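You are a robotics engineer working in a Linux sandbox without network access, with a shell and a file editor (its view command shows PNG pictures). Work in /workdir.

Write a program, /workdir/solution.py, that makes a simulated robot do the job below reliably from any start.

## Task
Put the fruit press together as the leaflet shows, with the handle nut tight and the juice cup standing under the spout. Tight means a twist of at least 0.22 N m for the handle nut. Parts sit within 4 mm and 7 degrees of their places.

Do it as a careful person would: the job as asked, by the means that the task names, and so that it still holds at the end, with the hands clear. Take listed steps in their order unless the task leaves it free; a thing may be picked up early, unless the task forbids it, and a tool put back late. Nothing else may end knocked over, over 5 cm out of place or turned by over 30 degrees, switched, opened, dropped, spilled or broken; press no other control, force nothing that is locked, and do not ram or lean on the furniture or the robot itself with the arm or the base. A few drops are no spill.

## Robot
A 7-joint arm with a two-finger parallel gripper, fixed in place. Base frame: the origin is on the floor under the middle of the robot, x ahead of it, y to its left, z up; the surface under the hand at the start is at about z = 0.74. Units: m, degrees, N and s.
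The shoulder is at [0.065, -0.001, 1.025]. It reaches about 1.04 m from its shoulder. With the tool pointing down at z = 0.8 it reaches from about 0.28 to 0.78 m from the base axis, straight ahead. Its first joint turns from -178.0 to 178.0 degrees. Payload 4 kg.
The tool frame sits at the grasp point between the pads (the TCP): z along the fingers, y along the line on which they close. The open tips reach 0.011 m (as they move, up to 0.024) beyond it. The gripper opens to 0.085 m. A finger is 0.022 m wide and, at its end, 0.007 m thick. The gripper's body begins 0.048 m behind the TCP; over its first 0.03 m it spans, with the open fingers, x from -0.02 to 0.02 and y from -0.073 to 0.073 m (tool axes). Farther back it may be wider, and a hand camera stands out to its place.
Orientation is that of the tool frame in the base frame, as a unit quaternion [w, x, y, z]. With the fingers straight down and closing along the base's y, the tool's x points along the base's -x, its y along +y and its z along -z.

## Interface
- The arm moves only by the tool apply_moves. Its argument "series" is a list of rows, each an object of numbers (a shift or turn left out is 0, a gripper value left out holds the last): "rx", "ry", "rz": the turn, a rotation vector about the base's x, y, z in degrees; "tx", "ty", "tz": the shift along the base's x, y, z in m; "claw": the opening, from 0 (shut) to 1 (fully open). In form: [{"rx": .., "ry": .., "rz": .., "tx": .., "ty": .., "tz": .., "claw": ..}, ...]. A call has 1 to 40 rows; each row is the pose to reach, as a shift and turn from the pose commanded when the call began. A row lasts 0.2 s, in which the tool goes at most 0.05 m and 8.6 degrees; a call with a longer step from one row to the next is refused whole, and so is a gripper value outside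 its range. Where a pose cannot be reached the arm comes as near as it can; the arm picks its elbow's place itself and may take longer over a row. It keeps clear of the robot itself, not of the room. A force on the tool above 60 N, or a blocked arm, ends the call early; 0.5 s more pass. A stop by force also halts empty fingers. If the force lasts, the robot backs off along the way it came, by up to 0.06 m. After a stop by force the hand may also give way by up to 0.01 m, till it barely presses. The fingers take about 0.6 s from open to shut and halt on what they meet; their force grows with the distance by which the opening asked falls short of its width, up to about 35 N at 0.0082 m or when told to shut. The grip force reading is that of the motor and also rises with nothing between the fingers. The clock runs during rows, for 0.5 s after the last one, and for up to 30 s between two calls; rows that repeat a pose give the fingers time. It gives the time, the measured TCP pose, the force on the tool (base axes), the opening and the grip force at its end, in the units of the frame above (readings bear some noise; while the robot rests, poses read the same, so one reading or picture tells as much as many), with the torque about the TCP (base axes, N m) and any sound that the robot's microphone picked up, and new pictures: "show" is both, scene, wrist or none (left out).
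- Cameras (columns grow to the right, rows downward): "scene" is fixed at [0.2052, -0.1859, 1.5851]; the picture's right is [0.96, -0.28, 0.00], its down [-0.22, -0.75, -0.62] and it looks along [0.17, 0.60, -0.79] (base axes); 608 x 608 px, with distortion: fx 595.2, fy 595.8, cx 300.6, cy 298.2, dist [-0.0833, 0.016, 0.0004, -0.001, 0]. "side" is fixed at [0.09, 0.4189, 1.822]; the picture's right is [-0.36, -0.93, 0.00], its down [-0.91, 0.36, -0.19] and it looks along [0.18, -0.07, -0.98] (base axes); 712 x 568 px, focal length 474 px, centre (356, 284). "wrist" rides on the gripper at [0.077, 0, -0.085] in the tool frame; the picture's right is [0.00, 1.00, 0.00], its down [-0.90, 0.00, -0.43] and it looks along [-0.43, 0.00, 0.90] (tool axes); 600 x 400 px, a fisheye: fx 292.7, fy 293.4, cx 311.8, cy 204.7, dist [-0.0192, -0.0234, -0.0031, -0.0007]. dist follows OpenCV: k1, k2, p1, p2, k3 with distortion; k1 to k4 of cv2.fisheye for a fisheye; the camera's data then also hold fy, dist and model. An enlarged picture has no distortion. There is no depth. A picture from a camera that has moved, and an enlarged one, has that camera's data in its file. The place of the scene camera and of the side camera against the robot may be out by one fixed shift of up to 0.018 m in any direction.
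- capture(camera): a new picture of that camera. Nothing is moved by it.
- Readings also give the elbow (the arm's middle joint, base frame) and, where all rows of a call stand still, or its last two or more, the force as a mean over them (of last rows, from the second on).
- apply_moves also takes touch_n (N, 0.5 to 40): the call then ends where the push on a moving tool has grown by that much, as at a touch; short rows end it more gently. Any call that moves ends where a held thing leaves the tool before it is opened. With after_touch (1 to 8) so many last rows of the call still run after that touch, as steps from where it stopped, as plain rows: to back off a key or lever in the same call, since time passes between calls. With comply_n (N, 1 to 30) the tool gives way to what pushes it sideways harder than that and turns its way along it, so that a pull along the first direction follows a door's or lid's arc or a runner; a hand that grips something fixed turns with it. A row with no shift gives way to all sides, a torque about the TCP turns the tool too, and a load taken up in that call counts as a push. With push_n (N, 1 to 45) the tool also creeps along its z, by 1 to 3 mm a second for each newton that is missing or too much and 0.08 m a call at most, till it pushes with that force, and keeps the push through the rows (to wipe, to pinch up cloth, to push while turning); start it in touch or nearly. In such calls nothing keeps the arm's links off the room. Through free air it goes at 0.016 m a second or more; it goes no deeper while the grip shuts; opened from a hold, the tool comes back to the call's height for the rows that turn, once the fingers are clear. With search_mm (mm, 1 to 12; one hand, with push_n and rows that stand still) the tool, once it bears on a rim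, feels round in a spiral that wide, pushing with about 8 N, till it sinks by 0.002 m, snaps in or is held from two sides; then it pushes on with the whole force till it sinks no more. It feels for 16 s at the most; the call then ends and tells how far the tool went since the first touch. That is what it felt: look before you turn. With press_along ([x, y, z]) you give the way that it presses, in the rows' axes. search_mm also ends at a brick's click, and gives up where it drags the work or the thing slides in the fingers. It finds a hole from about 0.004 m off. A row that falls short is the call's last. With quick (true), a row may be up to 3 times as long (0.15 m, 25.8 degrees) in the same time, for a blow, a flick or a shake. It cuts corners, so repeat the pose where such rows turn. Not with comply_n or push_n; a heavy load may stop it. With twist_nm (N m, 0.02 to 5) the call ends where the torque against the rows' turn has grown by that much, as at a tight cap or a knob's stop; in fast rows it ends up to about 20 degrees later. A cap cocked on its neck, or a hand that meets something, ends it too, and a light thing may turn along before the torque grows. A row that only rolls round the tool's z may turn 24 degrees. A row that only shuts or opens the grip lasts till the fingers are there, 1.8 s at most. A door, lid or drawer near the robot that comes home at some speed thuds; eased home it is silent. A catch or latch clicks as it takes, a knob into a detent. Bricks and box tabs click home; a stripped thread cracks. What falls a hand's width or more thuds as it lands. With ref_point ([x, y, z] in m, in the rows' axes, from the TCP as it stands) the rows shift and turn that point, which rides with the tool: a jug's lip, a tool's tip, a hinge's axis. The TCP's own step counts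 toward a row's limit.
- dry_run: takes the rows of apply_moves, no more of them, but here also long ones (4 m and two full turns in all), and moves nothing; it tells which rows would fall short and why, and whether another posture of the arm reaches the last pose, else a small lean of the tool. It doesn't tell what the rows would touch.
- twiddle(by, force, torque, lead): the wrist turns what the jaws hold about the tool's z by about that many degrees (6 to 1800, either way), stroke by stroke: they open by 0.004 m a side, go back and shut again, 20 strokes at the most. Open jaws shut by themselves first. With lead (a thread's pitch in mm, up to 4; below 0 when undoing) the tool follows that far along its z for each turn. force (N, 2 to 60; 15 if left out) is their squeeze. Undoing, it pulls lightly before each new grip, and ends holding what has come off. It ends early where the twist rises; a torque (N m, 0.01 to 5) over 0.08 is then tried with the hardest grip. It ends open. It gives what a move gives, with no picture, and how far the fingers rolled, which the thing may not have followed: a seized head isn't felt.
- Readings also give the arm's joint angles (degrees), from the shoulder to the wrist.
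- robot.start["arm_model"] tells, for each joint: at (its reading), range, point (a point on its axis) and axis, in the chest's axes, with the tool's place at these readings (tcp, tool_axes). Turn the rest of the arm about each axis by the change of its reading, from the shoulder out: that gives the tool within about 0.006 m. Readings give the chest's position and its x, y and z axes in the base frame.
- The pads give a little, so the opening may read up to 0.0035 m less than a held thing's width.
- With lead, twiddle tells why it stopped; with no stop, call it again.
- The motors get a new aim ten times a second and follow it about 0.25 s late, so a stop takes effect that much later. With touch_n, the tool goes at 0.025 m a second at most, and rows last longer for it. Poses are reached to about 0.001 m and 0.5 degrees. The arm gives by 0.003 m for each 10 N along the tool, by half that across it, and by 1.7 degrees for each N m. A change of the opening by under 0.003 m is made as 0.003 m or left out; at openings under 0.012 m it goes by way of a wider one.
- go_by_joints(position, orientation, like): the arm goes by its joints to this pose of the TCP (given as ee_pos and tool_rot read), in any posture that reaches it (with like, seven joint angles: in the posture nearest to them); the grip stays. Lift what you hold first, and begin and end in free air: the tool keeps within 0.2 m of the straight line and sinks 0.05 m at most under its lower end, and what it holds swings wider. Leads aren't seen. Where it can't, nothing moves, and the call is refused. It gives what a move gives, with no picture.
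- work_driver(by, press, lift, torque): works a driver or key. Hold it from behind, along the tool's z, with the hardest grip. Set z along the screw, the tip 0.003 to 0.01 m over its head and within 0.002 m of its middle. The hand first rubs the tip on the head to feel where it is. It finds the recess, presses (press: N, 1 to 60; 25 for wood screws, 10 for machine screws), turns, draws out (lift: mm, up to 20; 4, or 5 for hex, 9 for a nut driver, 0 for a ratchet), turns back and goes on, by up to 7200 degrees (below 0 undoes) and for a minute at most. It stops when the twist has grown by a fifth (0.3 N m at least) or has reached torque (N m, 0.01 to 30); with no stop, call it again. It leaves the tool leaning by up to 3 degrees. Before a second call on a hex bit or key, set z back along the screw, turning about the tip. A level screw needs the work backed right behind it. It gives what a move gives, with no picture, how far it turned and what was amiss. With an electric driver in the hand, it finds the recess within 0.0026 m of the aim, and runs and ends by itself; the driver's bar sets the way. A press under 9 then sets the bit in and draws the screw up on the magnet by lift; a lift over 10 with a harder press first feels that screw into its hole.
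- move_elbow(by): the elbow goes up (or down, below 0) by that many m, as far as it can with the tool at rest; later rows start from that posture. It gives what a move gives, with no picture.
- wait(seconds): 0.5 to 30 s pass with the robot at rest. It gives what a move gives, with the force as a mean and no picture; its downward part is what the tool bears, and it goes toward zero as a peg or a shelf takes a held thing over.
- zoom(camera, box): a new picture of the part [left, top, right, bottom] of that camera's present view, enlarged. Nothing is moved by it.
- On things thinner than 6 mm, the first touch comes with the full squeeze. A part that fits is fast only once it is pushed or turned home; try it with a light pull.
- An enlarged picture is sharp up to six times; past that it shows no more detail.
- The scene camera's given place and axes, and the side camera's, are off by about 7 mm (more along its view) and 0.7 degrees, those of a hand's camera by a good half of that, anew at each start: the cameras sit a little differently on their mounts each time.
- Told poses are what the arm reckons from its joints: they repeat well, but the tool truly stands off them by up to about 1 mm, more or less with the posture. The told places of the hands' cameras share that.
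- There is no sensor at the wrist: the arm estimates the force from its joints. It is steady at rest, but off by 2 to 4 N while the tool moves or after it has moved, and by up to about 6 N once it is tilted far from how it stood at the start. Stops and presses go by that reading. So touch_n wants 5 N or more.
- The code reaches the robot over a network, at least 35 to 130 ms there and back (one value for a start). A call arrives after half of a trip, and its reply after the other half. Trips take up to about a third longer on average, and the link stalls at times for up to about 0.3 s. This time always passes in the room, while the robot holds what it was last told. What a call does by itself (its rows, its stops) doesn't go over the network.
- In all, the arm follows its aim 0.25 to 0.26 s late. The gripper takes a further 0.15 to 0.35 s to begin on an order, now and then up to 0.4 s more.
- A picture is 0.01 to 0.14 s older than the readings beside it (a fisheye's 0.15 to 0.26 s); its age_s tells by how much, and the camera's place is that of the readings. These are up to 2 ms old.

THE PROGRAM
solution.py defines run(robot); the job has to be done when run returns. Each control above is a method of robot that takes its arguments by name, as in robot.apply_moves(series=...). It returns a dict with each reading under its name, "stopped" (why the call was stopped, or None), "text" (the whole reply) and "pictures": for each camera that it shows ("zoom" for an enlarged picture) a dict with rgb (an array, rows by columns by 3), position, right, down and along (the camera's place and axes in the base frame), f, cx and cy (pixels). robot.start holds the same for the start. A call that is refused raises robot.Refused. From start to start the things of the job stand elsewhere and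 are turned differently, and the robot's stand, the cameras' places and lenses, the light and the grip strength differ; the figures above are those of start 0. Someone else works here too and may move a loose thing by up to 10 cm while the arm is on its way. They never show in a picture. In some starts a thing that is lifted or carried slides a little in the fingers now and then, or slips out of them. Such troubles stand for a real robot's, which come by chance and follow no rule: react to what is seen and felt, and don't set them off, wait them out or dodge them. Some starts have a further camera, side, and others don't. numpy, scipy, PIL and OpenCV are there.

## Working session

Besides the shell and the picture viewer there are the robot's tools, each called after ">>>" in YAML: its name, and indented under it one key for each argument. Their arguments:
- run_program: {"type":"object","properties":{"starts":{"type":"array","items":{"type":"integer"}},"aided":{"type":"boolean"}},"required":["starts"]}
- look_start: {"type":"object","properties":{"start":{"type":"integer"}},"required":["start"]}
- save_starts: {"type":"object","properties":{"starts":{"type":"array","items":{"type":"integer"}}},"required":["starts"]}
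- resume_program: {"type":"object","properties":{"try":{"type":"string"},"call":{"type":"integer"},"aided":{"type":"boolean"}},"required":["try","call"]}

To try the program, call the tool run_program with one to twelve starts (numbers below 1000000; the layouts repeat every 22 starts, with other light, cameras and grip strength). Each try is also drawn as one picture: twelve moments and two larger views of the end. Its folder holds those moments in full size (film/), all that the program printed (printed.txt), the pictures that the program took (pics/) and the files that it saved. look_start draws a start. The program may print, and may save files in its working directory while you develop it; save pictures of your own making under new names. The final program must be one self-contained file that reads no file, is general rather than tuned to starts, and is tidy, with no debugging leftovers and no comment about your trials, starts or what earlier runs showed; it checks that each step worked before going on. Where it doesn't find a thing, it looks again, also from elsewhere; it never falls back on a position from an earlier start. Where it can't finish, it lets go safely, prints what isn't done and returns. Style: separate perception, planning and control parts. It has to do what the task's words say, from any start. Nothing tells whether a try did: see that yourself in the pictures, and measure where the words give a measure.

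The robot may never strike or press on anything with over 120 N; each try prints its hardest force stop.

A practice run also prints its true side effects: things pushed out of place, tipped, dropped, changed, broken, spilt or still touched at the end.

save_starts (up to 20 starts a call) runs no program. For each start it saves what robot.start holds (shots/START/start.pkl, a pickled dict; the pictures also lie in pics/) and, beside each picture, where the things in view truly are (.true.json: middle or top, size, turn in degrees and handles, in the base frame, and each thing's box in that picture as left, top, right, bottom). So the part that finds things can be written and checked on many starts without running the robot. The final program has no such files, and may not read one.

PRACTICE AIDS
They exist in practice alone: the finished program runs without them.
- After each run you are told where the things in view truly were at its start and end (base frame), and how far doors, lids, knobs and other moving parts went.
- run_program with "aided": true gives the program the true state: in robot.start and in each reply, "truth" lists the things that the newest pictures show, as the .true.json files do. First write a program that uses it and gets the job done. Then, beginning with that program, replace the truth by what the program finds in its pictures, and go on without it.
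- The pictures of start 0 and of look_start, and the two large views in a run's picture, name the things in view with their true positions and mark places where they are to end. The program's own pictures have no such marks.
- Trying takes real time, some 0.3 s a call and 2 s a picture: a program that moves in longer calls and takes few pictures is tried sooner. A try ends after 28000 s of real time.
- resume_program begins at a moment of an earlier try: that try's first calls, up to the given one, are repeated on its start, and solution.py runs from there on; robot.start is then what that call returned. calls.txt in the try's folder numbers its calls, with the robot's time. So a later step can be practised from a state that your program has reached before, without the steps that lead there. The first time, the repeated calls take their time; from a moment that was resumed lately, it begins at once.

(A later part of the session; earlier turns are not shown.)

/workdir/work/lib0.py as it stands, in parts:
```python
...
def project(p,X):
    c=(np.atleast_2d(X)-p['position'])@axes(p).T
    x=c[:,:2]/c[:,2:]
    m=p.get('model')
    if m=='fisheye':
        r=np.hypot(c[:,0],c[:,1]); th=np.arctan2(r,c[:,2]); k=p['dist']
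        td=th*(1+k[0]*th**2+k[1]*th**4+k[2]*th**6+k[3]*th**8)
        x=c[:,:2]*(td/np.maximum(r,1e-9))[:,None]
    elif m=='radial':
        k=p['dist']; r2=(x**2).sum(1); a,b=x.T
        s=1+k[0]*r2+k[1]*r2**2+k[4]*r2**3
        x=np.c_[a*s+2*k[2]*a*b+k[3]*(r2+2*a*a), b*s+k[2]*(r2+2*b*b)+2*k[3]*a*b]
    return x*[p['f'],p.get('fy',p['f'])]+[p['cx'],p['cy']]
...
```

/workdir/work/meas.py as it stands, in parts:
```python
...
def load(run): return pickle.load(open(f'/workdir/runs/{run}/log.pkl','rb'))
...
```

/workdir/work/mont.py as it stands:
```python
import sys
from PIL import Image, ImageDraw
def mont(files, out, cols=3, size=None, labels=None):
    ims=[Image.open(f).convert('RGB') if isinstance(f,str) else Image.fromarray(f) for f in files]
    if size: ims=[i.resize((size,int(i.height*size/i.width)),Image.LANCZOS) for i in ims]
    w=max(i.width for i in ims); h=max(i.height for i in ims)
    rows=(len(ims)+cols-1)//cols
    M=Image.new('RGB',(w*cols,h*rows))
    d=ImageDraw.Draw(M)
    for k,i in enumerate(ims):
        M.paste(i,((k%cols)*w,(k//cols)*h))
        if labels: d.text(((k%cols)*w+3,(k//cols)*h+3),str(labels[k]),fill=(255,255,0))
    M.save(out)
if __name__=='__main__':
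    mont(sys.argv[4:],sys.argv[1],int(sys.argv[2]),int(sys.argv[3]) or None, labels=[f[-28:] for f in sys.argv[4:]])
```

View /workdir/work/m.png

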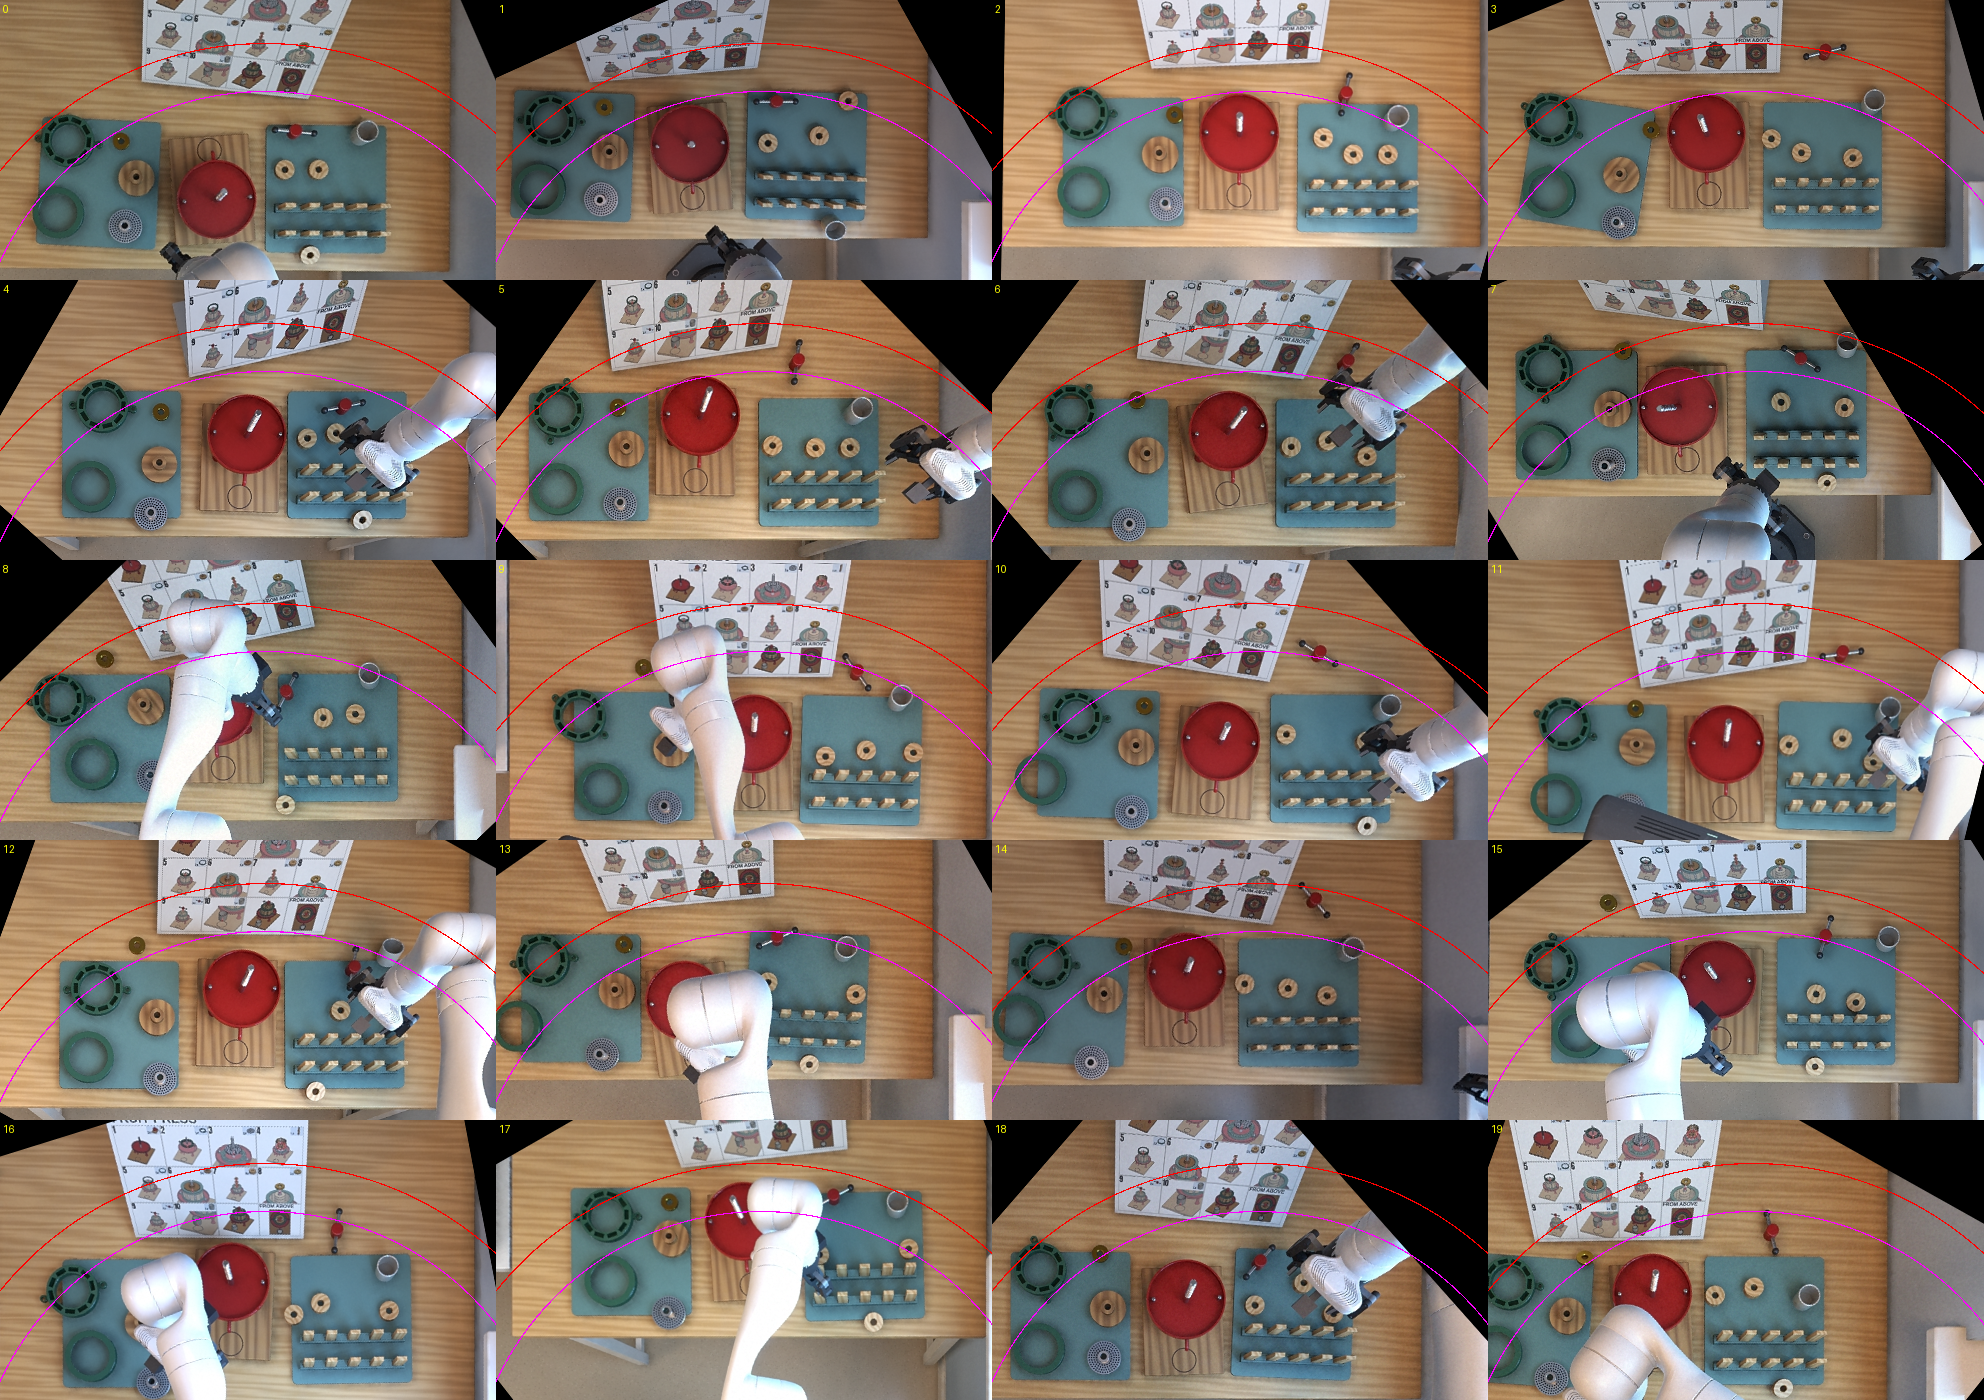

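```bash
mkdir -p /workdir/src; cd /workdir/src; cat > a_geometry.py <<'EOF'
"""Assemble the fruit press with one arm and a parallel gripper.

The file has five parts: geometry, models of the parts and of the hand, perception,
planning, and control. Lengths are in metres and angles in degrees; poses are 4 x 4
matrices in the robot's base frame unless their name says otherwise.
"""
from dataclasses import dataclass, field
from functools import cached_property, lru_cache

import cv2
import numpy as np
from scipy.spatial.transform import Rotation

MM = 0.001
UP = np.array([0.0, 0.0, 1.0])


# ======================================================================================
# Geometry
# ======================================================================================

def frame(rotation, position):
    pose = np.eye(4)
    pose[:3, :3], pose[:3, 3] = rotation, position
    return pose


def shift(x=0.0, y=0.0, z=0.0):
    return frame(np.eye(3), (x, y, z))


def turn(axis, degrees):
    vector = np.radians(degrees) * np.eye(3)["xyz".index(axis)]
    return frame(cv2.Rodrigues(vector)[0], 0.0)


def inverse(pose):
    return frame(pose[:3, :3].T, -pose[:3, :3].T @ pose[:3, 3])


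def moved(pose, points):
    return points @ pose[:3, :3].T + pose[:3, 3]


def raised(pose, height):
    return shift(z=height) @ pose


def nudged(pose, change, pivot=np.zeros(3)):
    """The pose shifted and turned (radians) along its own axes, about a point of its own."""
    rotation = cv2.Rodrigues(np.asarray(change[3:], float))[0]
    return pose @ frame(rotation, change[:3] + pivot - rotation @ pivot)


def unit(vectors):
    return vectors / (np.linalg.norm(vectors, axis=-1, keepdims=True) + 1e-12)


def wrapped(degrees, period=360.0):
    return (degrees + period / 2) % period - period / 2


def bearing(vector):
    return np.degrees(np.arctan2(vector[1], vector[0]))


def compass(degrees):
    return np.array([np.cos(np.radians(degrees)), np.sin(np.radians(degrees)), 0.0])


def angle_between(a, b):
    return np.degrees(np.arccos(np.clip(unit(a) @ unit(b), -1.0, 1.0)))


def rotation_between(a, b):
    """Rotation vector in degrees, along the base's axes, that turns pose a into pose b."""
    return Rotation.from_matrix(b[:3, :3] @ a[:3, :3].T).as_rotvec(degrees=True)


def distance(a, b):
    return np.linalg.norm(a[:3, 3] - b[:3, 3])


def blend(a, b, share):
    rotation = cv2.Rodrigues(np.radians(rotation_between(a, b)) * share)[0]
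    return frame(rotation @ a[:3, :3], a[:3, 3] + share * (b[:3, 3] - a[:3, 3]))


def pointing_down(azimuth, lean):
    """Tool pose with the camera side toward the azimuth and the tips leaning that way."""
    return turn("z", azimuth) @ turn("x", 180.0) @ turn("y", lean)


def steps(low, high, spacing):
    return np.linspace(low, high, int(np.ceil((high - low) / spacing)) + 1)


def slab_crossing(start, way, half):
    """Interval of t in which start + t * way lies within +-half."""
    way = np.where(np.abs(way) < 1e-9, 1e-9, way)
    a, b = (-half - start) / way, (half - start) / way
    return np.minimum(a, b), np.maximum(a, b)


def circle_crossing(start, way, radius):
    """Interval of t in which start + t * way lies within the radius round the z axis."""
    a = (way[:, :2] ** 2).sum(1) + 1e-12
    b = (start[:, :2] * way[:, :2]).sum(1) / a
    root = np.sqrt(np.maximum(b * b - ((start[:, :2] ** 2).sum(1) - radius ** 2) / a, 0.0))
    return -b - root, -b + root


@dataclass
class Box:
    pose: np.ndarray
    half: np.ndarray

    def at(self, pose):
        return Box(pose @ self.pose, self.half)

    def cuts(self, points, eye, margin):
        start = moved(inverse(self.pose), points)
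        way = moved(inverse(self.pose), eye) - start
        enter, leave = slab_crossing(start, way, self.half + margin)
        return np.minimum(leave.min(1), 1.0) > np.maximum(enter.max(1), 0.0)

    def surface(self, spacing):
        grid = np.stack(np.meshgrid(*[steps(-h, h, spacing) for h in self.half]), -1).reshape(-1, 3)
        return moved(self.pose, grid[(np.abs(grid) > self.half - 1e-9).any(1)])


@dataclass
class Tube:
    pose: np.ndarray
    inner: float
    outer: float
    half: float

    def at(self, pose):
        return Tube(pose @ self.pose, self.inner, self.outer, self.half)

    def cuts(self, points, eye, margin):
        start = moved(inverse(self.pose), points)
        way = moved(inverse(self.pose), eye) - start
        low, high = slab_crossing(start[:, 2], way[:, 2], self.half + margin)
        enter, leave = circle_crossing(start, way, self.outer + margin)
        enter = np.maximum(np.maximum(enter, low), 0.0)
        leave = np.minimum(np.minimum(leave, high), 1.0)
        hole_in, hole_out = circle_crossing(start, way, max(self.inner - margin, 0.0))
        return (leave > enter) & ((enter < hole_in) | (leave > hole_out))

    def surface(self, spacing):
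        rims = {(r, z) for r in steps(self.inner, self.outer, spacing) for z in (-self.half, self.half)}
        rims |= {(r, z) for r in (self.inner, self.outer) for z in steps(-self.half, self.half, spacing)}
        points = []
        for radius, z in sorted(rims):
            angles = steps(0.0, 2 * np.pi, spacing / max(radius, spacing))[1:]
            points.append(np.c_[radius * np.cos(angles), radius * np.sin(angles), np.full(len(angles), z)])
        return moved(self.pose, np.vstack(points))


def box(x, y, z):
    """A box from its ranges in mm."""
    ranges = np.array([x, y, z], float) * MM
    return Box(shift(*ranges.mean(1)), np.abs(ranges[:, 1] - ranges[:, 0]) / 2)


def tube(inner, outer, low, high, x=0.0, y=0.0):
    """An upright tube from its measures in mm."""
    return Tube(shift(x * MM, y * MM, (low + high) / 2 * MM), inner * MM, outer * MM, (high - low) / 2 * MM)


def rim(radius, z, count, x=0.0, y=0.0):
    """Points (columns 0-2) and tangents (columns 3-5) of a level circle given in mm."""
    angles = np.linspace(0.0, 2 * np.pi, count, endpoint=False)
    cos, sin = np.cos(angles), np.sin(angles)
    return np.c_[(x + radius * cos) * MM, (y + radius * sin) * MM, np.full(count, z * MM), -sin, cos, 0 * cos]


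def line(start, end, count):
    """Points and tangents of a straight edge given in mm."""
    start, end = np.array(start, float) * MM, np.array(end, float) * MM
    shares = (np.arange(count)[:, None] + 0.7) / (count + 0.4)
    return np.c_[start + shares * (end - start), np.tile(unit(end - start), (count, 1))]


def rectangle(x, y, z, along_x, along_y):
    return np.vstack([line((x[0], side, z), (x[1], side, z), along_x) for side in y]
                     + [line((side, y[0], z), (side, y[1], z), along_y) for side in x])


def moved_edges(pose, edges):
    return np.c_[moved(pose, edges[:, :3]), edges[:, 3:] @ pose[:3, :3].T]


def rod_outline(start, end, radius, count, eye):
    """The two edges of a round rod (in mm) as seen from the eye."""
    axis = line(start, end, count)
    toward = eye - axis[:, :3]
    toward -= (toward * axis[:, 3:]).sum(1, keepdims=True) * axis[:, 3:]
    sine = np.minimum(radius * MM / (np.linalg.norm(toward, axis=1, keepdims=True) + 1e-9), 1.0)
    ahead, aside = unit(toward) * sine, np.cross(axis[:, 3:], unit(toward)) * np.sqrt(1 - sine ** 2)
    return np.vstack([np.c_[axis[:, :3] + radius * MM * (ahead + side * aside), axis[:, 3:]] for side in (1, -1)])


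def ball_outline(centre, radius, count, eye):
    centre = np.array(centre, float) * MM
    toward = unit(eye - centre)
    aside = unit(np.cross(toward, np.eye(3)[np.argmin(np.abs(toward))]))
    return moved_edges(frame(np.c_[aside, np.cross(toward, aside), toward], centre), rim(radius, 0.0, count))

EOF
cat > b_models.py <<'EOF'

# ======================================================================================
# Models of the parts (in mm, the origin under each part's middle) and of the hand
# ======================================================================================

@dataclass(eq=False)
class Shape:
    name: str
    height: float
    solids: list                                # what hides edges and what the hand must miss
    edges: list                                 # sharp edges
    rods: list = field(default_factory=list)    # round rods and balls, whose outline depends on the view
    balls: list = field(default_factory=list)
    period: float = 0.0                         # turn after which it looks the same; 0 if it is round
    lead: int = 2                               # so many of the first edges serve to spot it from above

    @cached_property
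    def pivot(self):
        return self.edges[0][:, :3].mean(0)

    @cached_property
    def cloud(self):
        return np.vstack([solid.surface(4 * MM) for solid in self.solids])

    def outline(self, eye):
        return np.vstack(self.edges + [rod_outline(*rod, eye) for rod in self.rods]
                         + [ball_outline(*ball, eye) for ball in self.balls])


PAN_FLOOR, BOARD_TOP, SPINDLE_TOP, PIN_TOP = 72 * MM, 14 * MM, 198 * MM, 92.5 * MM
CUP_MARK = np.array([0.0, -132 * MM, BOARD_TOP])
SLOT_RADIUS, SLOT_COUNT = 52 * MM, 10
MAT_THICKNESS = 8 * MM
THREAD_PITCH = 4 * MM

BASE = Shape(
    "press base", SPINDLE_TOP,
    solids=[tube(88, 92, 72.3, 82.5), tube(0, 90, 70, 72), tube(0, 7, 72, 196), tube(0, 4, 72, 91, x=76),
            tube(0, 4, 72, 91, x=-76), box((-4.5, 4.5), (-120, -92), (62, 78)),
            box((-100, 100), (-168, 100), (10, 14))],
    edges=[rim(92, 82.3, 100), rim(88, 82.5, 60), rim(92, 72.5, 60), rim(5, 198, 16), rim(7, 196, 16),
           rim(2.5, 92.6, 8, x=76), rim(2.5, 92.6, 8, x=-76), rim(4, 91, 12, x=76), rim(4, 91, 12, x=-76),
           rim(28, 14.2, 30, y=-132), rim(31, 14.2, 30, y=-132)],
    rods=[((0, 0, 110), (0, 0, 192), 7, 12), ((0, -95, 74), (0, -110, 72), 4.2, 6)],
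    period=360.0)

RING = Shape(
    "socket ring", 16 * MM,
    solids=[tube(43.5, 63.7, 0, 16), tube(4.9, 9.1, 0, 8, x=76), tube(4.9, 9.1, 0, 8, x=-76),
            box((63, 68), (-5, 5), (0, 8)), box((-68, -63), (-5, 5), (0, 8))],
    edges=[rim(63.7, 16, 70), rim(43.5, 16, 50)]
    + [rim(radius, 7.8, 16, x=x) for radius in (4.9, 9.1) for x in (76, -76)]
    + [moved_edges(turn("z", 36 * k), rectangle((46.5, 57.5), (-12.5, 12.5), 16, 4, 6)) for k in range(SLOT_COUNT)],
    period=180.0)

HOOP = Shape(
    "top hoop", 17 * MM,
    solids=[tube(47.7, 62.7, 12, 17), tube(60, 62.7, 0, 12)],
    edges=[rim(62.7, 16.8, 100), rim(47.7, 16.8, 100), rim(62.7, 0.3, 50)])

DISC = Shape(
    "drain disc", 24 * MM,
    solids=[tube(8, 42, 0, 6), tube(8, 14, 6, 24)],
    edges=[rim(42, 5.9, 90), rim(14, 23.9, 40), rim(8, 23.9, 30)], lead=3)

PLATE = Shape(
    "pressing plate", 28 * MM,
    solids=[tube(8, 44.4, 0, 13), tube(8, 17, 13, 28)],
    edges=[rim(44.4, 13, 90), rim(8, 28, 36), rim(17, 28, 36), rim(44.4, 0.3, 50)])

STAVE = Shape(
    "stave", 75 * MM,
    solids=[box((-12, 12), (-5, 5), (1.5, 73.5))],
    edges=[rectangle((-12, 12), (-5, 5), 73.5, 12, 6), rectangle((-10.5, 10.5), (-3.5, 3.5), 75, 8, 3),
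           rectangle((-12, 12), (-5, 5), 1.5, 12, 8)]
    + [line((x, y, 2), (x, y, 73), 18) for x in (-12, 12) for y in (-5, 5)],
    period=180.0, lead=1)

SPACER = Shape(
    "spacer block", 16 * MM,
    solids=[tube(8, 23.5, 1, 14.8), tube(9.5, 23.5, 0, 16)],
    edges=[rim(23.5, 15.8, 80), rim(8, 14.6, 30), rim(9.5, 15.9, 24), rim(23.5, 0.3, 50), rim(8, 1.3, 20)])

WASHER = Shape(
    "washer", 8 * MM,
    solids=[tube(8, 21, 0.5, 7.3)],
    edges=[rim(21, 7.4, 80), rim(8, 7, 30), rim(21, 0.6, 50), rim(8, 1, 20)])

NUT = Shape(
    "handle nut", 27 * MM,
    solids=[tube(0, 15.2, 0, 26.3), box((-40, 40), (-2.8, 2.8), (11, 17)),
            box((42, 53), (-5.5, 5.5), (9, 19)), box((-53, -42), (-5.5, 5.5), (9, 19))],
    edges=[rim(15.2, 26.3, 50), rim(15.2, 0.5, 30)],
    rods=[((17, 0, 14), (38, 0, 14), 4.2, 10), ((-17, 0, 14), (-38, 0, 14), 4.2, 10),
          ((0, 0, 2), (0, 0, 25), 15.2, 6)],
    balls=[((47.2, 0, 14), 8.2, 28), ((-47.2, 0, 14), 8.2, 28)],
    period=180.0, lead=1)

CUP = Shape(
    "juice cup", 44 * MM,
    solids=[tube(23, 26, 0, 43.6), tube(0, 23, 0, 3)],
    edges=[rim(26, 43.6, 80), rim(23, 43.6, 80), rim(26, 0.5, 40)],
    rods=[((0, 0, 3), (0, 0, 41), 26, 12)])

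KIT = {RING: 1, DISC: 1, STAVE: SLOT_COUNT, HOOP: 1, PLATE: 1, SPACER: 3, WASHER: 1, NUT: 1, CUP: 1}
RACK = box((-34, 34), (-10, 10), (0, 20))       # the piece of the rack round one stave

OPEN_GAP = 85 * MM
PAD_HALF_WIDTH = 11 * MM
PALM_DEPTH = 48 * MM


def tip_reach(gap):
    """How far the finger tips stand beyond the TCP: the links swing forward as they close."""
    swing = 37 * MM - (OPEN_GAP - gap) / 2
    return np.sqrt((57.5 * MM) ** 2 - swing ** 2) - 33 * MM


def link(start, end, half_width):
    """A finger link between two pivots given as (y, z) in mm."""
    start, end = np.array(start) * MM, np.array(end) * MM
    pose = shift(0.0, *(start + end) / 2) @ turn("x", bearing(end - start))
    return Box(pose, np.array([half_width * MM, np.linalg.norm(end - start) / 2 + 5 * MM, 6.5 * MM]))


@lru_cache(maxsize=None)
def hand_boxes(gap_mm):
    """The gripper, its camera and the wrist as boxes in the tool frame; the pads come first."""
    inner, tip = gap_mm / 2, tip_reach(gap_mm * MM) / MM
    closed = 1 - gap_mm * MM / OPEN_GAP
    knuckle, heel = (64 - 6 * closed ** 2, -90 + 25 * closed), (inner + 25.5, tip - 52)
    finger = [box((-11, 11), (inner, inner + 6.5), (tip - 37.5, tip)),
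              box((-7.5, 7.5), (inner + 6.5, inner + 13), (tip - 40, tip - 6.5)),
              box((-14, 14), (inner + 1, inner + 27), (tip - 57, tip - 39)),
              link((12.7, -77), (inner + 7.5, tip - 45.5), 19.5), link(heel, knuckle, 14),
              link((31, -84), knuckle, 5)]
    body = [box((-15, 15), (-27, 27), (-66, -48)), box((-15, 15), (-42, 42), (-102, -66)),
            box((-38, 38), (-38, 38), (-165, -101)), box((-54, -30), (-14, 14), (-124, -83)),
            box((38, 70), (-7, 7), (-127, -102)), box((35, 79), (-48, 48), (-172, -135)),
            box((-46, 46), (-46, 46), (-355, -165)), box((66, 100), (-14, 14), (-118, -83))]
    return [side for part in finger for side in (part, part.at(turn("z", 180.0)))] + body

EOF
cat > c_vision.py <<'EOF'

# ======================================================================================
# Perception: pictures, and fitting the models' edges to them
# ======================================================================================

def camera_pose(picture):
    axes = np.array([picture["right"], picture["down"], picture["along"]], float).T
    return frame(Rotation.from_matrix(axes).as_matrix(), picture["position"])


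class View:
    """An undistorted picture with the pose of its camera and of the hand in front of it."""

    def __init__(self, picture, mount=np.eye(4), tool=None, gap=OPEN_GAP):
        self.told, self.mount, self.tool, self.gap = camera_pose(picture), mount, tool, gap
        self.focal, self.centre = picture["f"], np.array([picture["cx"], picture["cy"]], float)
        lab = cv2.cvtColor(np.asarray(picture["rgb"], np.float32) / 255, cv2.COLOR_RGB2Lab)
        self.lab = cv2.GaussianBlur(lab, (0, 0), 0.9)
        self.size = np.array(lab.shape[1::-1])
        self._fields = {}

    @property
    def pose(self):
        return self.told @ self.mount

    @property
    def eye(self):
        return self.pose[:3, 3]

    @cached_property
    def hand(self):
        """The hand's boxes that can hide something from its own camera."""
        return [] if self.tool is None else [b.at(self.tool) for b in hand_boxes(round(self.gap / MM))[:-6]]

    def project(self, points, pose=None):
        local = moved(inverse(self.pose if pose is None else pose), points)
        return local[..., :2] / np.maximum(local[..., 2:], 1e-3) * self.focal + self.centre

    def contains(self, pixels, border=4):
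        return ((pixels > border) & (pixels < self.size - 1 - border)).all(-1)

    def on_level(self, pixel, z):
        way = self.pose[:3, :3] @ np.r_[(pixel - self.centre) / self.focal, 1.0]
        return self.eye + way * (z - self.eye[2]) / way[2]

    def pixel_size(self, point):
        return moved(inverse(self.pose), point)[2] / self.focal

    def sample(self, image, pixels, method=cv2.INTER_LINEAR):
        pixels = np.asarray(pixels, np.float32)
        return cv2.remap(image, pixels[..., 0], pixels[..., 1], method)

    def edge_normals(self, edges):
        pixels = self.project(edges[..., :3])
        along = unit(self.project(edges[..., :3] + 1e-4 * edges[..., 3:]) - pixels)
        return pixels, along[..., ::-1] * [-1.0, 1.0]

    @cached_property
    def _gradients(self):
        return [cv2.Sobel(self.lab, cv2.CV_32F, *order, ksize=3) / 8 for order in ((1, 0), (0, 1))]

    @cached_property
    def faint(self):
        """The contrast of an edge that stands just clear of the picture's grain."""
        dx, dy = self._gradients
        return max(3 * float(np.percentile(np.sqrt((dx ** 2 + dy ** 2).sum(2))[::3, ::3], 40)), 1.0)

    def edge_field(self, blur):
        """Thinned edges as cosine and sine of twice their direction, spread over blur pixels."""
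        if not self._fields:
            dx, dy = self._gradients
            cos, sin = (dx * dx - dy * dy).sum(2), 2 * (dx * dy).sum(2)
            power = np.hypot(cos, sin) + 1e-9
            angle = np.arctan2(sin, cos) / 2
            grid = np.stack(np.meshgrid(*map(np.arange, self.size)), -1)
            across = np.stack([np.cos(angle), np.sin(angle)], -1)
            ridge = (power >= self.sample(power, grid + across)) & (power > self.sample(power, grid - across))
            self._fields[0] = np.stack([cos, sin], -1) * (ridge / (power + (1.5 * self.faint) ** 2))[..., None]
        if blur not in self._fields:
            self._fields[blur] = cv2.GaussianBlur(self._fields[0], (0, 0), blur) * np.float32(2.2 * blur)
        return self._fields[blur]

    def find_edges(self, pixels, normals, reach):
        """For each pixel the offset along its normal to the likeliest edge, and that edge's weight."""
        offsets = np.arange(-reach - 1.5, reach + 1.6, 0.5)
        rays = pixels[:, None] + offsets[:, None] * normals[:, None]
        aside = (normals[:, ::-1] * [-1.0, 1.0])[:, None]
        colours = sum(self.sample(self.lab, rays + k * aside, cv2.INTER_CUBIC) for k in (-2, 0, 2)) / 3
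        slope = np.linalg.norm(colours[:, 2:] - colours[:, :-2], axis=2)
        before, here, after = slope[:, :-2], slope[:, 1:-1], slope[:, 2:]
        weight = here ** 2 / (here ** 2 + self.faint ** 2) * ((here > before) & (here >= after))
        best = (weight * here ** 0.25 * np.exp(-(offsets[2:-2] / reach) ** 2)).argmax(1)
        pick = np.arange(len(pixels)), best
        bend = np.minimum(before[pick] - 2 * here[pick] + after[pick], -1e-6)
        between = np.clip(0.5 * (before[pick] - after[pick]) / bend, -0.5, 0.5)
        return offsets[2:-2][best] + 0.5 * between, weight[pick]


@dataclass
class Fit:
    pose: np.ndarray
    support: float      # share of the edges in sight that the pictures bear out
    seen: float         # number of edge points in sight, for each picture


def spread(level=0.0, height=0.0, tilt=0.0, yaw=0.0):
    """Standard deviations of a pose along and about its own axes, from mm and degrees."""
    return np.r_[np.array([level, level, height]) * MM, np.radians([tilt, tilt, yaw])] + 1e-6


def visible_edges(shape, pose, view, blockers):
    """The shape's edge points, in its own frame, that the view can show."""
    eye = moved(inverse(pose), view.eye)
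    edges = shape.outline(eye)
    edges = edges[view.contains(view.project(moved(pose, edges[:, :3])))]
    points = moved(pose, edges[:, :3])
    hidden = np.zeros(len(edges), bool)
    for solid in shape.solids:
        hidden |= solid.cuts(edges[:, :3], eye, -0.4 * MM)
    for solid in view.hand + list(blockers):
        hidden |= solid.cuts(points, view.eye, 0.8 * MM)
    return edges[~hidden]


def agreement(view, edges, poses, blur):
    """How well the edges lie on the picture's, for each of many poses."""
    placed = np.einsum("hij,nkj->hnki", poses[:, :3, :3], edges.reshape(-1, 2, 3))
    placed[:, :, 0] += poses[:, None, :3, 3]
    pixels, normals = view.edge_normals(placed.reshape(len(poses), -1, 6))
    found = view.sample(view.edge_field(blur), pixels)
    x, y = normals[..., 0], normals[..., 1]
    return (found[..., 0] * (x * x - y * y) + found[..., 1] * 2 * x * y).sum(1)


def search(shape, guess, views, scatter, blockers, keep):
    """The few most promising poses round a guess, by a narrowing random search."""
    random = np.random.default_rng(0)
    sights = [(view, visible_edges(shape, guess, view, blockers)) for view in views]
    sights = [(view, edges[::len(edges) // 160 + 1]) for view, edges in sights if len(edges)]
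    if not sights:
        return [guess]
    stride = max(scatter[:3].max(), MM) / min(view.pixel_size(moved(guess, shape.pivot)) for view in views)
    elite = np.zeros((1, 6))
    for scale in (1.0, 0.4, 0.15, 0.06):
        changes = elite[np.arange(900) % len(elite)]
        changes[len(elite):] += random.normal(size=(900 - len(elite), 6)) * scatter * scale
        local = np.tile(np.eye(4), (len(changes), 1, 1))
        local[:, :3, :3] = Rotation.from_rotvec(changes[:, 3:]).as_matrix()
        local[:, :3, 3] = changes[:, :3] + shape.pivot - local[:, :3, :3] @ shape.pivot
        blur = 1.5 * 2 ** int(np.clip(round(np.log2(stride * scale / 4.5)), 0, 3))
        scores = sum(agreement(view, edges, guess @ local, blur) for view, edges in sights)
        order = list(np.argsort(-scores)[:200])
        chosen = []
        while order and len(chosen) < 24:
            chosen.append(order[0])
            apart = np.linalg.norm((changes[order] - changes[order[0]]) / scatter, axis=1)
            order = [index for index, gap in zip(order, apart) if gap > max(scale, 0.25)]
        elite = changes[chosen]
    return [nudged(guess, change, shape.pivot) for change in elite[:keep]]


def match(shape, pose, view, blockers, reach):
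    """The visible edge points with the picture's edges next to them: points, pixels, normals, weights."""
    edges = visible_edges(shape, pose, view, blockers)
    if not len(edges):
        return edges[:, :3], np.zeros((0, 2)), np.zeros((0, 2)), np.zeros(0)
    pixels, normals = view.edge_normals(moved_edges(pose, edges))
    offsets, weights = view.find_edges(pixels, normals, reach)
    return edges[:, :3], pixels + offsets[:, None] * normals, normals, weights


def misfit(view, matches, pose, camera=None):
    points, pixels, normals, _ = matches
    return ((view.project(moved(pose, points), camera) - pixels) * normals).sum(1)


def settle(residuals, weights, start, scatter, tolerance):
    """Robust least squares, with a prior that keeps the unknowns near zero."""
    values = start.copy()
    # Points on one edge err together, so all of them count as a few dozen measurements.
    trust = 40.0 / max(weights.sum(), 40.0) / 0.35 ** 2
    errors = residuals(values)
    slopes = np.array([(residuals(values + step) - errors) / 1e-5 for step in 1e-5 * np.eye(len(values))]).T
    for _ in range(5):
        left = errors + slopes @ (values - start)
        weighted = slopes.T * (trust * weights / (1 + (left / tolerance) ** 2) ** 2)
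        values -= np.linalg.solve(weighted @ slopes + np.diag(scatter ** -2.0), weighted @ left + values / scatter ** 2)
    return values


def assess(shape, pose, views, blockers=()):
    borne, seen = 0.0, 0
    for view in views:
        matches = match(shape, pose, view, blockers, 2.0)
        allowed = max(1.0, 0.3 * MM / view.pixel_size(moved(pose, shape.pivot)))
        borne += (matches[3] * np.exp(-(misfit(view, matches, pose) / allowed) ** 2)).sum()
        seen += len(matches[0])
    return Fit(pose, borne / max(seen, 25), seen / len(views))


def polish(shape, start, guess, views, scatter, blockers):
    """Pull the edges from the start pose onto those of the pictures; the guess is the prior."""
    local = inverse(guess) @ start
    change = np.r_[moved(local, shape.pivot) - shape.pivot, Rotation.from_matrix(local[:3, :3]).as_rotvec()]
    for reach in (5.0, 3.0, 2.0):
        found = [match(shape, nudged(guess, change, shape.pivot), view, blockers, reach) for view in views]

        def residuals(values):
            pose = nudged(guess, values, shape.pivot)
            return np.concatenate([misfit(view, matches, pose) for view, matches in zip(views, found)])

        change = settle(residuals, np.concatenate([m[3] for m in found]), change, scatter, 0.6 * reach)
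    return assess(shape, nudged(guess, change, shape.pivot), views, blockers)


def locate(shape, guess, views, scatter, blockers=(), tries=3):
    """The pose near the guess at which the shape's edges fit the pictures best."""
    if not shape.period:
        scatter = np.r_[scatter[:5], 1e-6]
    starts = search(shape, guess, views, scatter, blockers, tries)
    return max((polish(shape, start, guess, views, scatter, blockers) for start in starts),
               key=lambda fit: fit.support)


def best_yaw(shape, pose, view, count=1):
    """The pose turned about its axis to where the shape agrees best with the picture."""
    edges = shape.outline(moved(inverse(pose), view.eye))
    poses = np.array([pose @ turn("z", yaw) for yaw in np.arange(0.0, shape.period, 1.5)])
    scores = agreement(view, edges, poses, 1.5)
    peaks = np.flatnonzero((scores >= np.roll(scores, 1)) & (scores >= np.roll(scores, -1)))
    return list(poses[peaks[np.argsort(-scores[peaks])[:count]]])


def calibrate(views, poses):
    """The wrist camera's true seat and the base's pose, from the base as each view alone shows it."""
    guess, values = poses[0], np.zeros(12)
    scatter = np.r_[spread(20, 20, 0.15, 5), spread(6, 6, 0.6, 0.6)]
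    mounts = [view.mount for view in views]
    for reach in (2.0, 3.0, 2.0, 2.0):
        found = [match(BASE, pose, view, (), reach) for view, pose in zip(views, poses)]

        def residuals(trial):
            pose, mount = nudged(guess, trial[:6]), nudged(np.eye(4), trial[6:])
            return np.concatenate([misfit(view, m, pose, view.told @ mount) for view, m in zip(views, found)])

        for tolerance in (30.0, 5.0, 1.5):
            values = settle(residuals, np.concatenate([m[3] for m in found]), values, scatter, tolerance)
        poses = [nudged(guess, values[:6])] * len(views)
        for view in views:
            view.mount = nudged(np.eye(4), values[6:])
    mount, support = views[0].mount, min(assess(BASE, poses[0], [view]).support for view in views)
    for view, before in zip(views, mounts):
        view.mount = before
    return mount, Fit(poses[0], support, 0.0)


class TopView:
    """A picture redrawn as seen from straight above, for sliding a part's outline across it."""
    CELL, MARGIN = 1.25 * MM, 80

    def __init__(self, view, level):
        self.view = view
        self.middle = view.on_level(view.size / 2, level)
        self.count = int(min(view.size[0] * view.pixel_size(self.middle), 0.6) * 0.7 / self.CELL)
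        line_of_cells = np.arange(-self.count - self.MARGIN, self.count + self.MARGIN + 1) * self.CELL
        self.grid = np.stack(np.meshgrid(line_of_cells, line_of_cells), -1) + self.middle[:2]
        self._layers = {}

    def layer(self, z):
        if z not in self._layers:
            pixels = self.view.project(np.dstack([self.grid, np.full(self.grid.shape[:2], z)]))
            self._layers[z] = cv2.split(self.view.sample(self.view.edge_field(2.0), pixels))
        return self._layers[z]

    def scores(self, edges):
        """Mean agreement of the edges (x and y from the part's middle, z as it is) at every cell."""
        _, normals = self.view.edge_normals(edges + np.r_[self.middle[:2], 0, 0, 0, 0])
        side = 2 * self.count + 1
        total = np.zeros((side, side), np.float32)
        for point, (x, y) in zip(edges, normals):
            column, row = np.round(point[:2] / self.CELL).astype(int) + self.MARGIN
            for layer, factor in zip(self.layer(round(point[2], 3)), (x * x - y * y, 2 * x * y)):
                total = cv2.scaleAdd(layer[row:row + side, column:column + side], factor, total)
        return total / len(edges)

    def spot(self, edges, poses, count):
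        """The best places for the edges when they lie in one of the given poses, shifted sideways."""
        stack = np.array([self.scores(moved_edges(pose, edges)) for pose in poses])
        best = stack.max(0)
        rows, columns = np.nonzero((best >= cv2.dilate(best, np.ones((13, 13)))) & (best > 0.12))
        order = np.argsort(-best[rows, columns])[:count]
        return [(best[r, c], shift(*self.grid[r + self.MARGIN, c + self.MARGIN]) @ poses[stack[:, r, c].argmax()])
                for r, c in zip(rows[order], columns[order])]

EOF
cat > ../work/dev.py <<'EOF'
"""loads the source parts into one namespace for offline tests"""
import glob,sys,pickle,time
sys.path.insert(0,'/workdir/work')
import types
S=types.ModuleType('S'); sys.modules['S']=S
exec(compile(''.join(open(f).read() for f in sorted(glob.glob('/workdir/src/[a-y]_*.py'))),'/workdir/work/joined.py','exec'),S.__dict__)
open('/workdir/work/joined.py','w').write(''.join(open(f).read() for f in sorted(glob.glob('/workdir/src/[a-y]_*.py'))))
globals().update({k:v for k,v in S.__dict__.items() if not k.startswith('__')})
from mont import mont
np.set_printoptions(precision=4,suppress=True,linewidth=160)
def rgb_of(view): return (np.clip(cv2.cvtColor(view.lab,cv2.COLOR_Lab2RGB),0,1)*255).astype('u1')
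def overlay(view,items,blockers=(),im=None):
    im=rgb_of(view) if im is None else im
    for shape,pose in items:
        m=match(shape,pose,view,blockers,2.0); r=misfit(view,m,pose)
        for u,w,e in zip(view.project(moved(pose,m[0])),m[3],r):
            cv2.circle(im,(int(u[0]*8),int(u[1]*8)),9,(255,255,0) if w>.4 and abs(e)<1.3 else (255,0,255),-1,cv2.LINE_AA,3)
    return im
def desc(T): return f"[{T[0,3]*1000:.1f} {T[1,3]*1000:.1f} {T[2,3]*1000:.1f}] yaw {bearing(T[:3,0]):.1f} tilt {angle_between(T[:3,2],UP):.1f}"
EOF
cd ../work; cat > t1.py <<'EOF'
from dev import *
from lib0 import quatR
L=pickle.load(open('/workdir/runs/005_start2/log.pkl','rb'))
def V(e,mount=np.eye(4)): return View(e['reply']['pictures']['zoom'],mount,frame(e['R'],e['p']))
views=[V(L[i]) for i in (4,10,16,22,28,34)]
poses=[]
for v in views:
    t=time.time(); tv=TopView(v,.82); c=tv.spot(np.vstack(BASE.edges[:2])[::2],[shift(z=.74)],1); t1=time.time()
    f=max((locate(BASE,p,[v],spread(3,6,.3,2),tries=1) for p in best_yaw(BASE,c[0][1],v,3)),key=lambda f:f.support)
    print(c[0][0],desc(f.pose),f.support,f.seen,v.faint,t1-t,time.time()-t1); poses.append(f.pose)
t=time.time(); mount,fit=calibrate(views,poses); print(mount[:3,3],rotation_between(np.eye(4),mount),desc(fit.pose),fit.support,time.time()-t)
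mount2,fit=calibrate([views[k] for k in (0,1,2,5)],[poses[k] for k in (0,1,2,5)]); print(mount2[:3,3],rotation_between(np.eye(4),mount2),desc(fit.pose),fit.support)
for tag,sh,p in (('stave',STAVE,shift(.505,.169,.748)@turn('z',-45)),('spacer',SPACER,shift(.612,.323,.748)),('cup',CUP,shift(.743,.238,.748)),('washer',WASHER,shift(.3965,.6245,.748)),('plate',PLATE,shift(.3,.578,.748)),('disc',DISC,shift(.225,.482,.748)),('hoop',HOOP,shift(.101,.645,.748)),('ring',RING,shift(.236,.786,.748)@turn('z',-44))):
    for e in L:
        if e['tag']==tag:
            t=time.time(); f=locate(sh,shift(.002,-.002,.002)@p,[V(e,mount)],spread(3,3,4,4)); print(tag,desc(f.pose),round(f.support,2),f.seen,round(time.time()-t,2))
EOF
python3 t1.py
```

```text
0.6002176 [462.3 468.3 748.7] yaw -45.2 tilt 0.2 0.8636715814009551 315.0 1.3575004041194916 0.07885026931762695 0.918217658996582
0.59231734 [464.5 460.9 749.4] yaw -45.2 tilt 0.2 0.8666187876650018 297.0 1.2169555127620697 0.06760692596435547 0.8477380275726318
0.5947666 [462.1 458.3 748.4] yaw -45.1 tilt 0.1 0.848226333676556 303.0 1.2908830046653748 0.07387542724609375 0.9154174327850342
0.59857816 [457.7 461.1 748.4] yaw -45.1 tilt 0.1 0.8730843086037109 307.0 1.1763225495815277 0.06850647926330566 0.7777950763702393
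0.5987477 [457.7 465.6 748.5] yaw -45.2 tilt 0.1 0.8602963303247011 306.0 1.2856299877166748 0.06681180000305176 0.8464617729187012
0.6136058 [464.3 456.2 745.8] yaw -45.0 tilt 0.1 0.8023551811102655 290.0 1.335108071565628 0.06393074989318848 0.8379347324371338
[-0.0026  0.0002  0.009 ] [ 0.0619 -0.1423  0.0969] [462.2 463.4 740.3] yaw -45.3 tilt 0.1 0.7323134899060427 0.15128588676452637
[-0.0027  0.0002  0.0089] [ 0.0676 -0.1327  0.1024] [462.2 463.3 740.4] yaw -45.3 tilt 0.1 0.7301083869857631
stave [504.5 168.4 749.5] yaw -45.4 tilt 0.5 0.9 133.0 0.3
stave [505.4 168.4 753.5] yaw -46.5 tilt 1.8 0.79 135.0 0.27
stave [505.2 168.8 750.2] yaw -45.3 tilt 0.6 0.9 132.0 0.28
spacer [613.2 322.7 748.7] yaw -0.0 tilt 0.3 0.9 165.0 0.22
spacer [613.3 322.6 748.4] yaw 0.0 tilt 0.4 0.89 167.0 0.22
spacer [613.3 323.0 748.2] yaw 0.0 tilt 0.3 0.89 166.0 0.2
cup [743.2 238.3 748.1] yaw -0.0 tilt 0.7 0.9 182.0 0.21
cup [742.7 238.6 747.9] yaw -0.0 tilt 0.1 0.78 205.0 0.26
washer [396.8 624.4 747.6] yaw -0.0 tilt 2.3 0.77 121.0 0.25
washer [396.3 624.3 748.9] yaw 0.0 tilt 0.8 0.85 101.0 0.23
washer [396.3 623.6 748.6] yaw 0.0 tilt 0.1 0.87 145.0 0.3
plate [301.1 577.5 748.2] yaw -0.0 tilt 0.1 0.85 165.0 0.21
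plate [301.0 577.9 748.5] yaw -0.0 tilt 0.1 0.88 183.0 0.26
disc [225.3 483.0 744.8] yaw 0.0 tilt 0.7 0.85 160.0 0.24
disc [225.1 482.9 748.6] yaw 0.0 tilt 0.1 0.89 160.0 0.24
hoop [101.7 645.1 748.1] yaw 0.0 tilt 1.2 0.79 200.0 0.27
hoop [102.0 645.0 748.1] yaw -0.0 tilt 0.3 0.78 219.0 0.29
ring [236.6 785.9 749.1] yaw -43.5 tilt 0.2 0.86 384.0 0.33
ring [236.7 785.5 748.8] yaw -43.5 tilt 0.1 0.77 379.0 0.34
```

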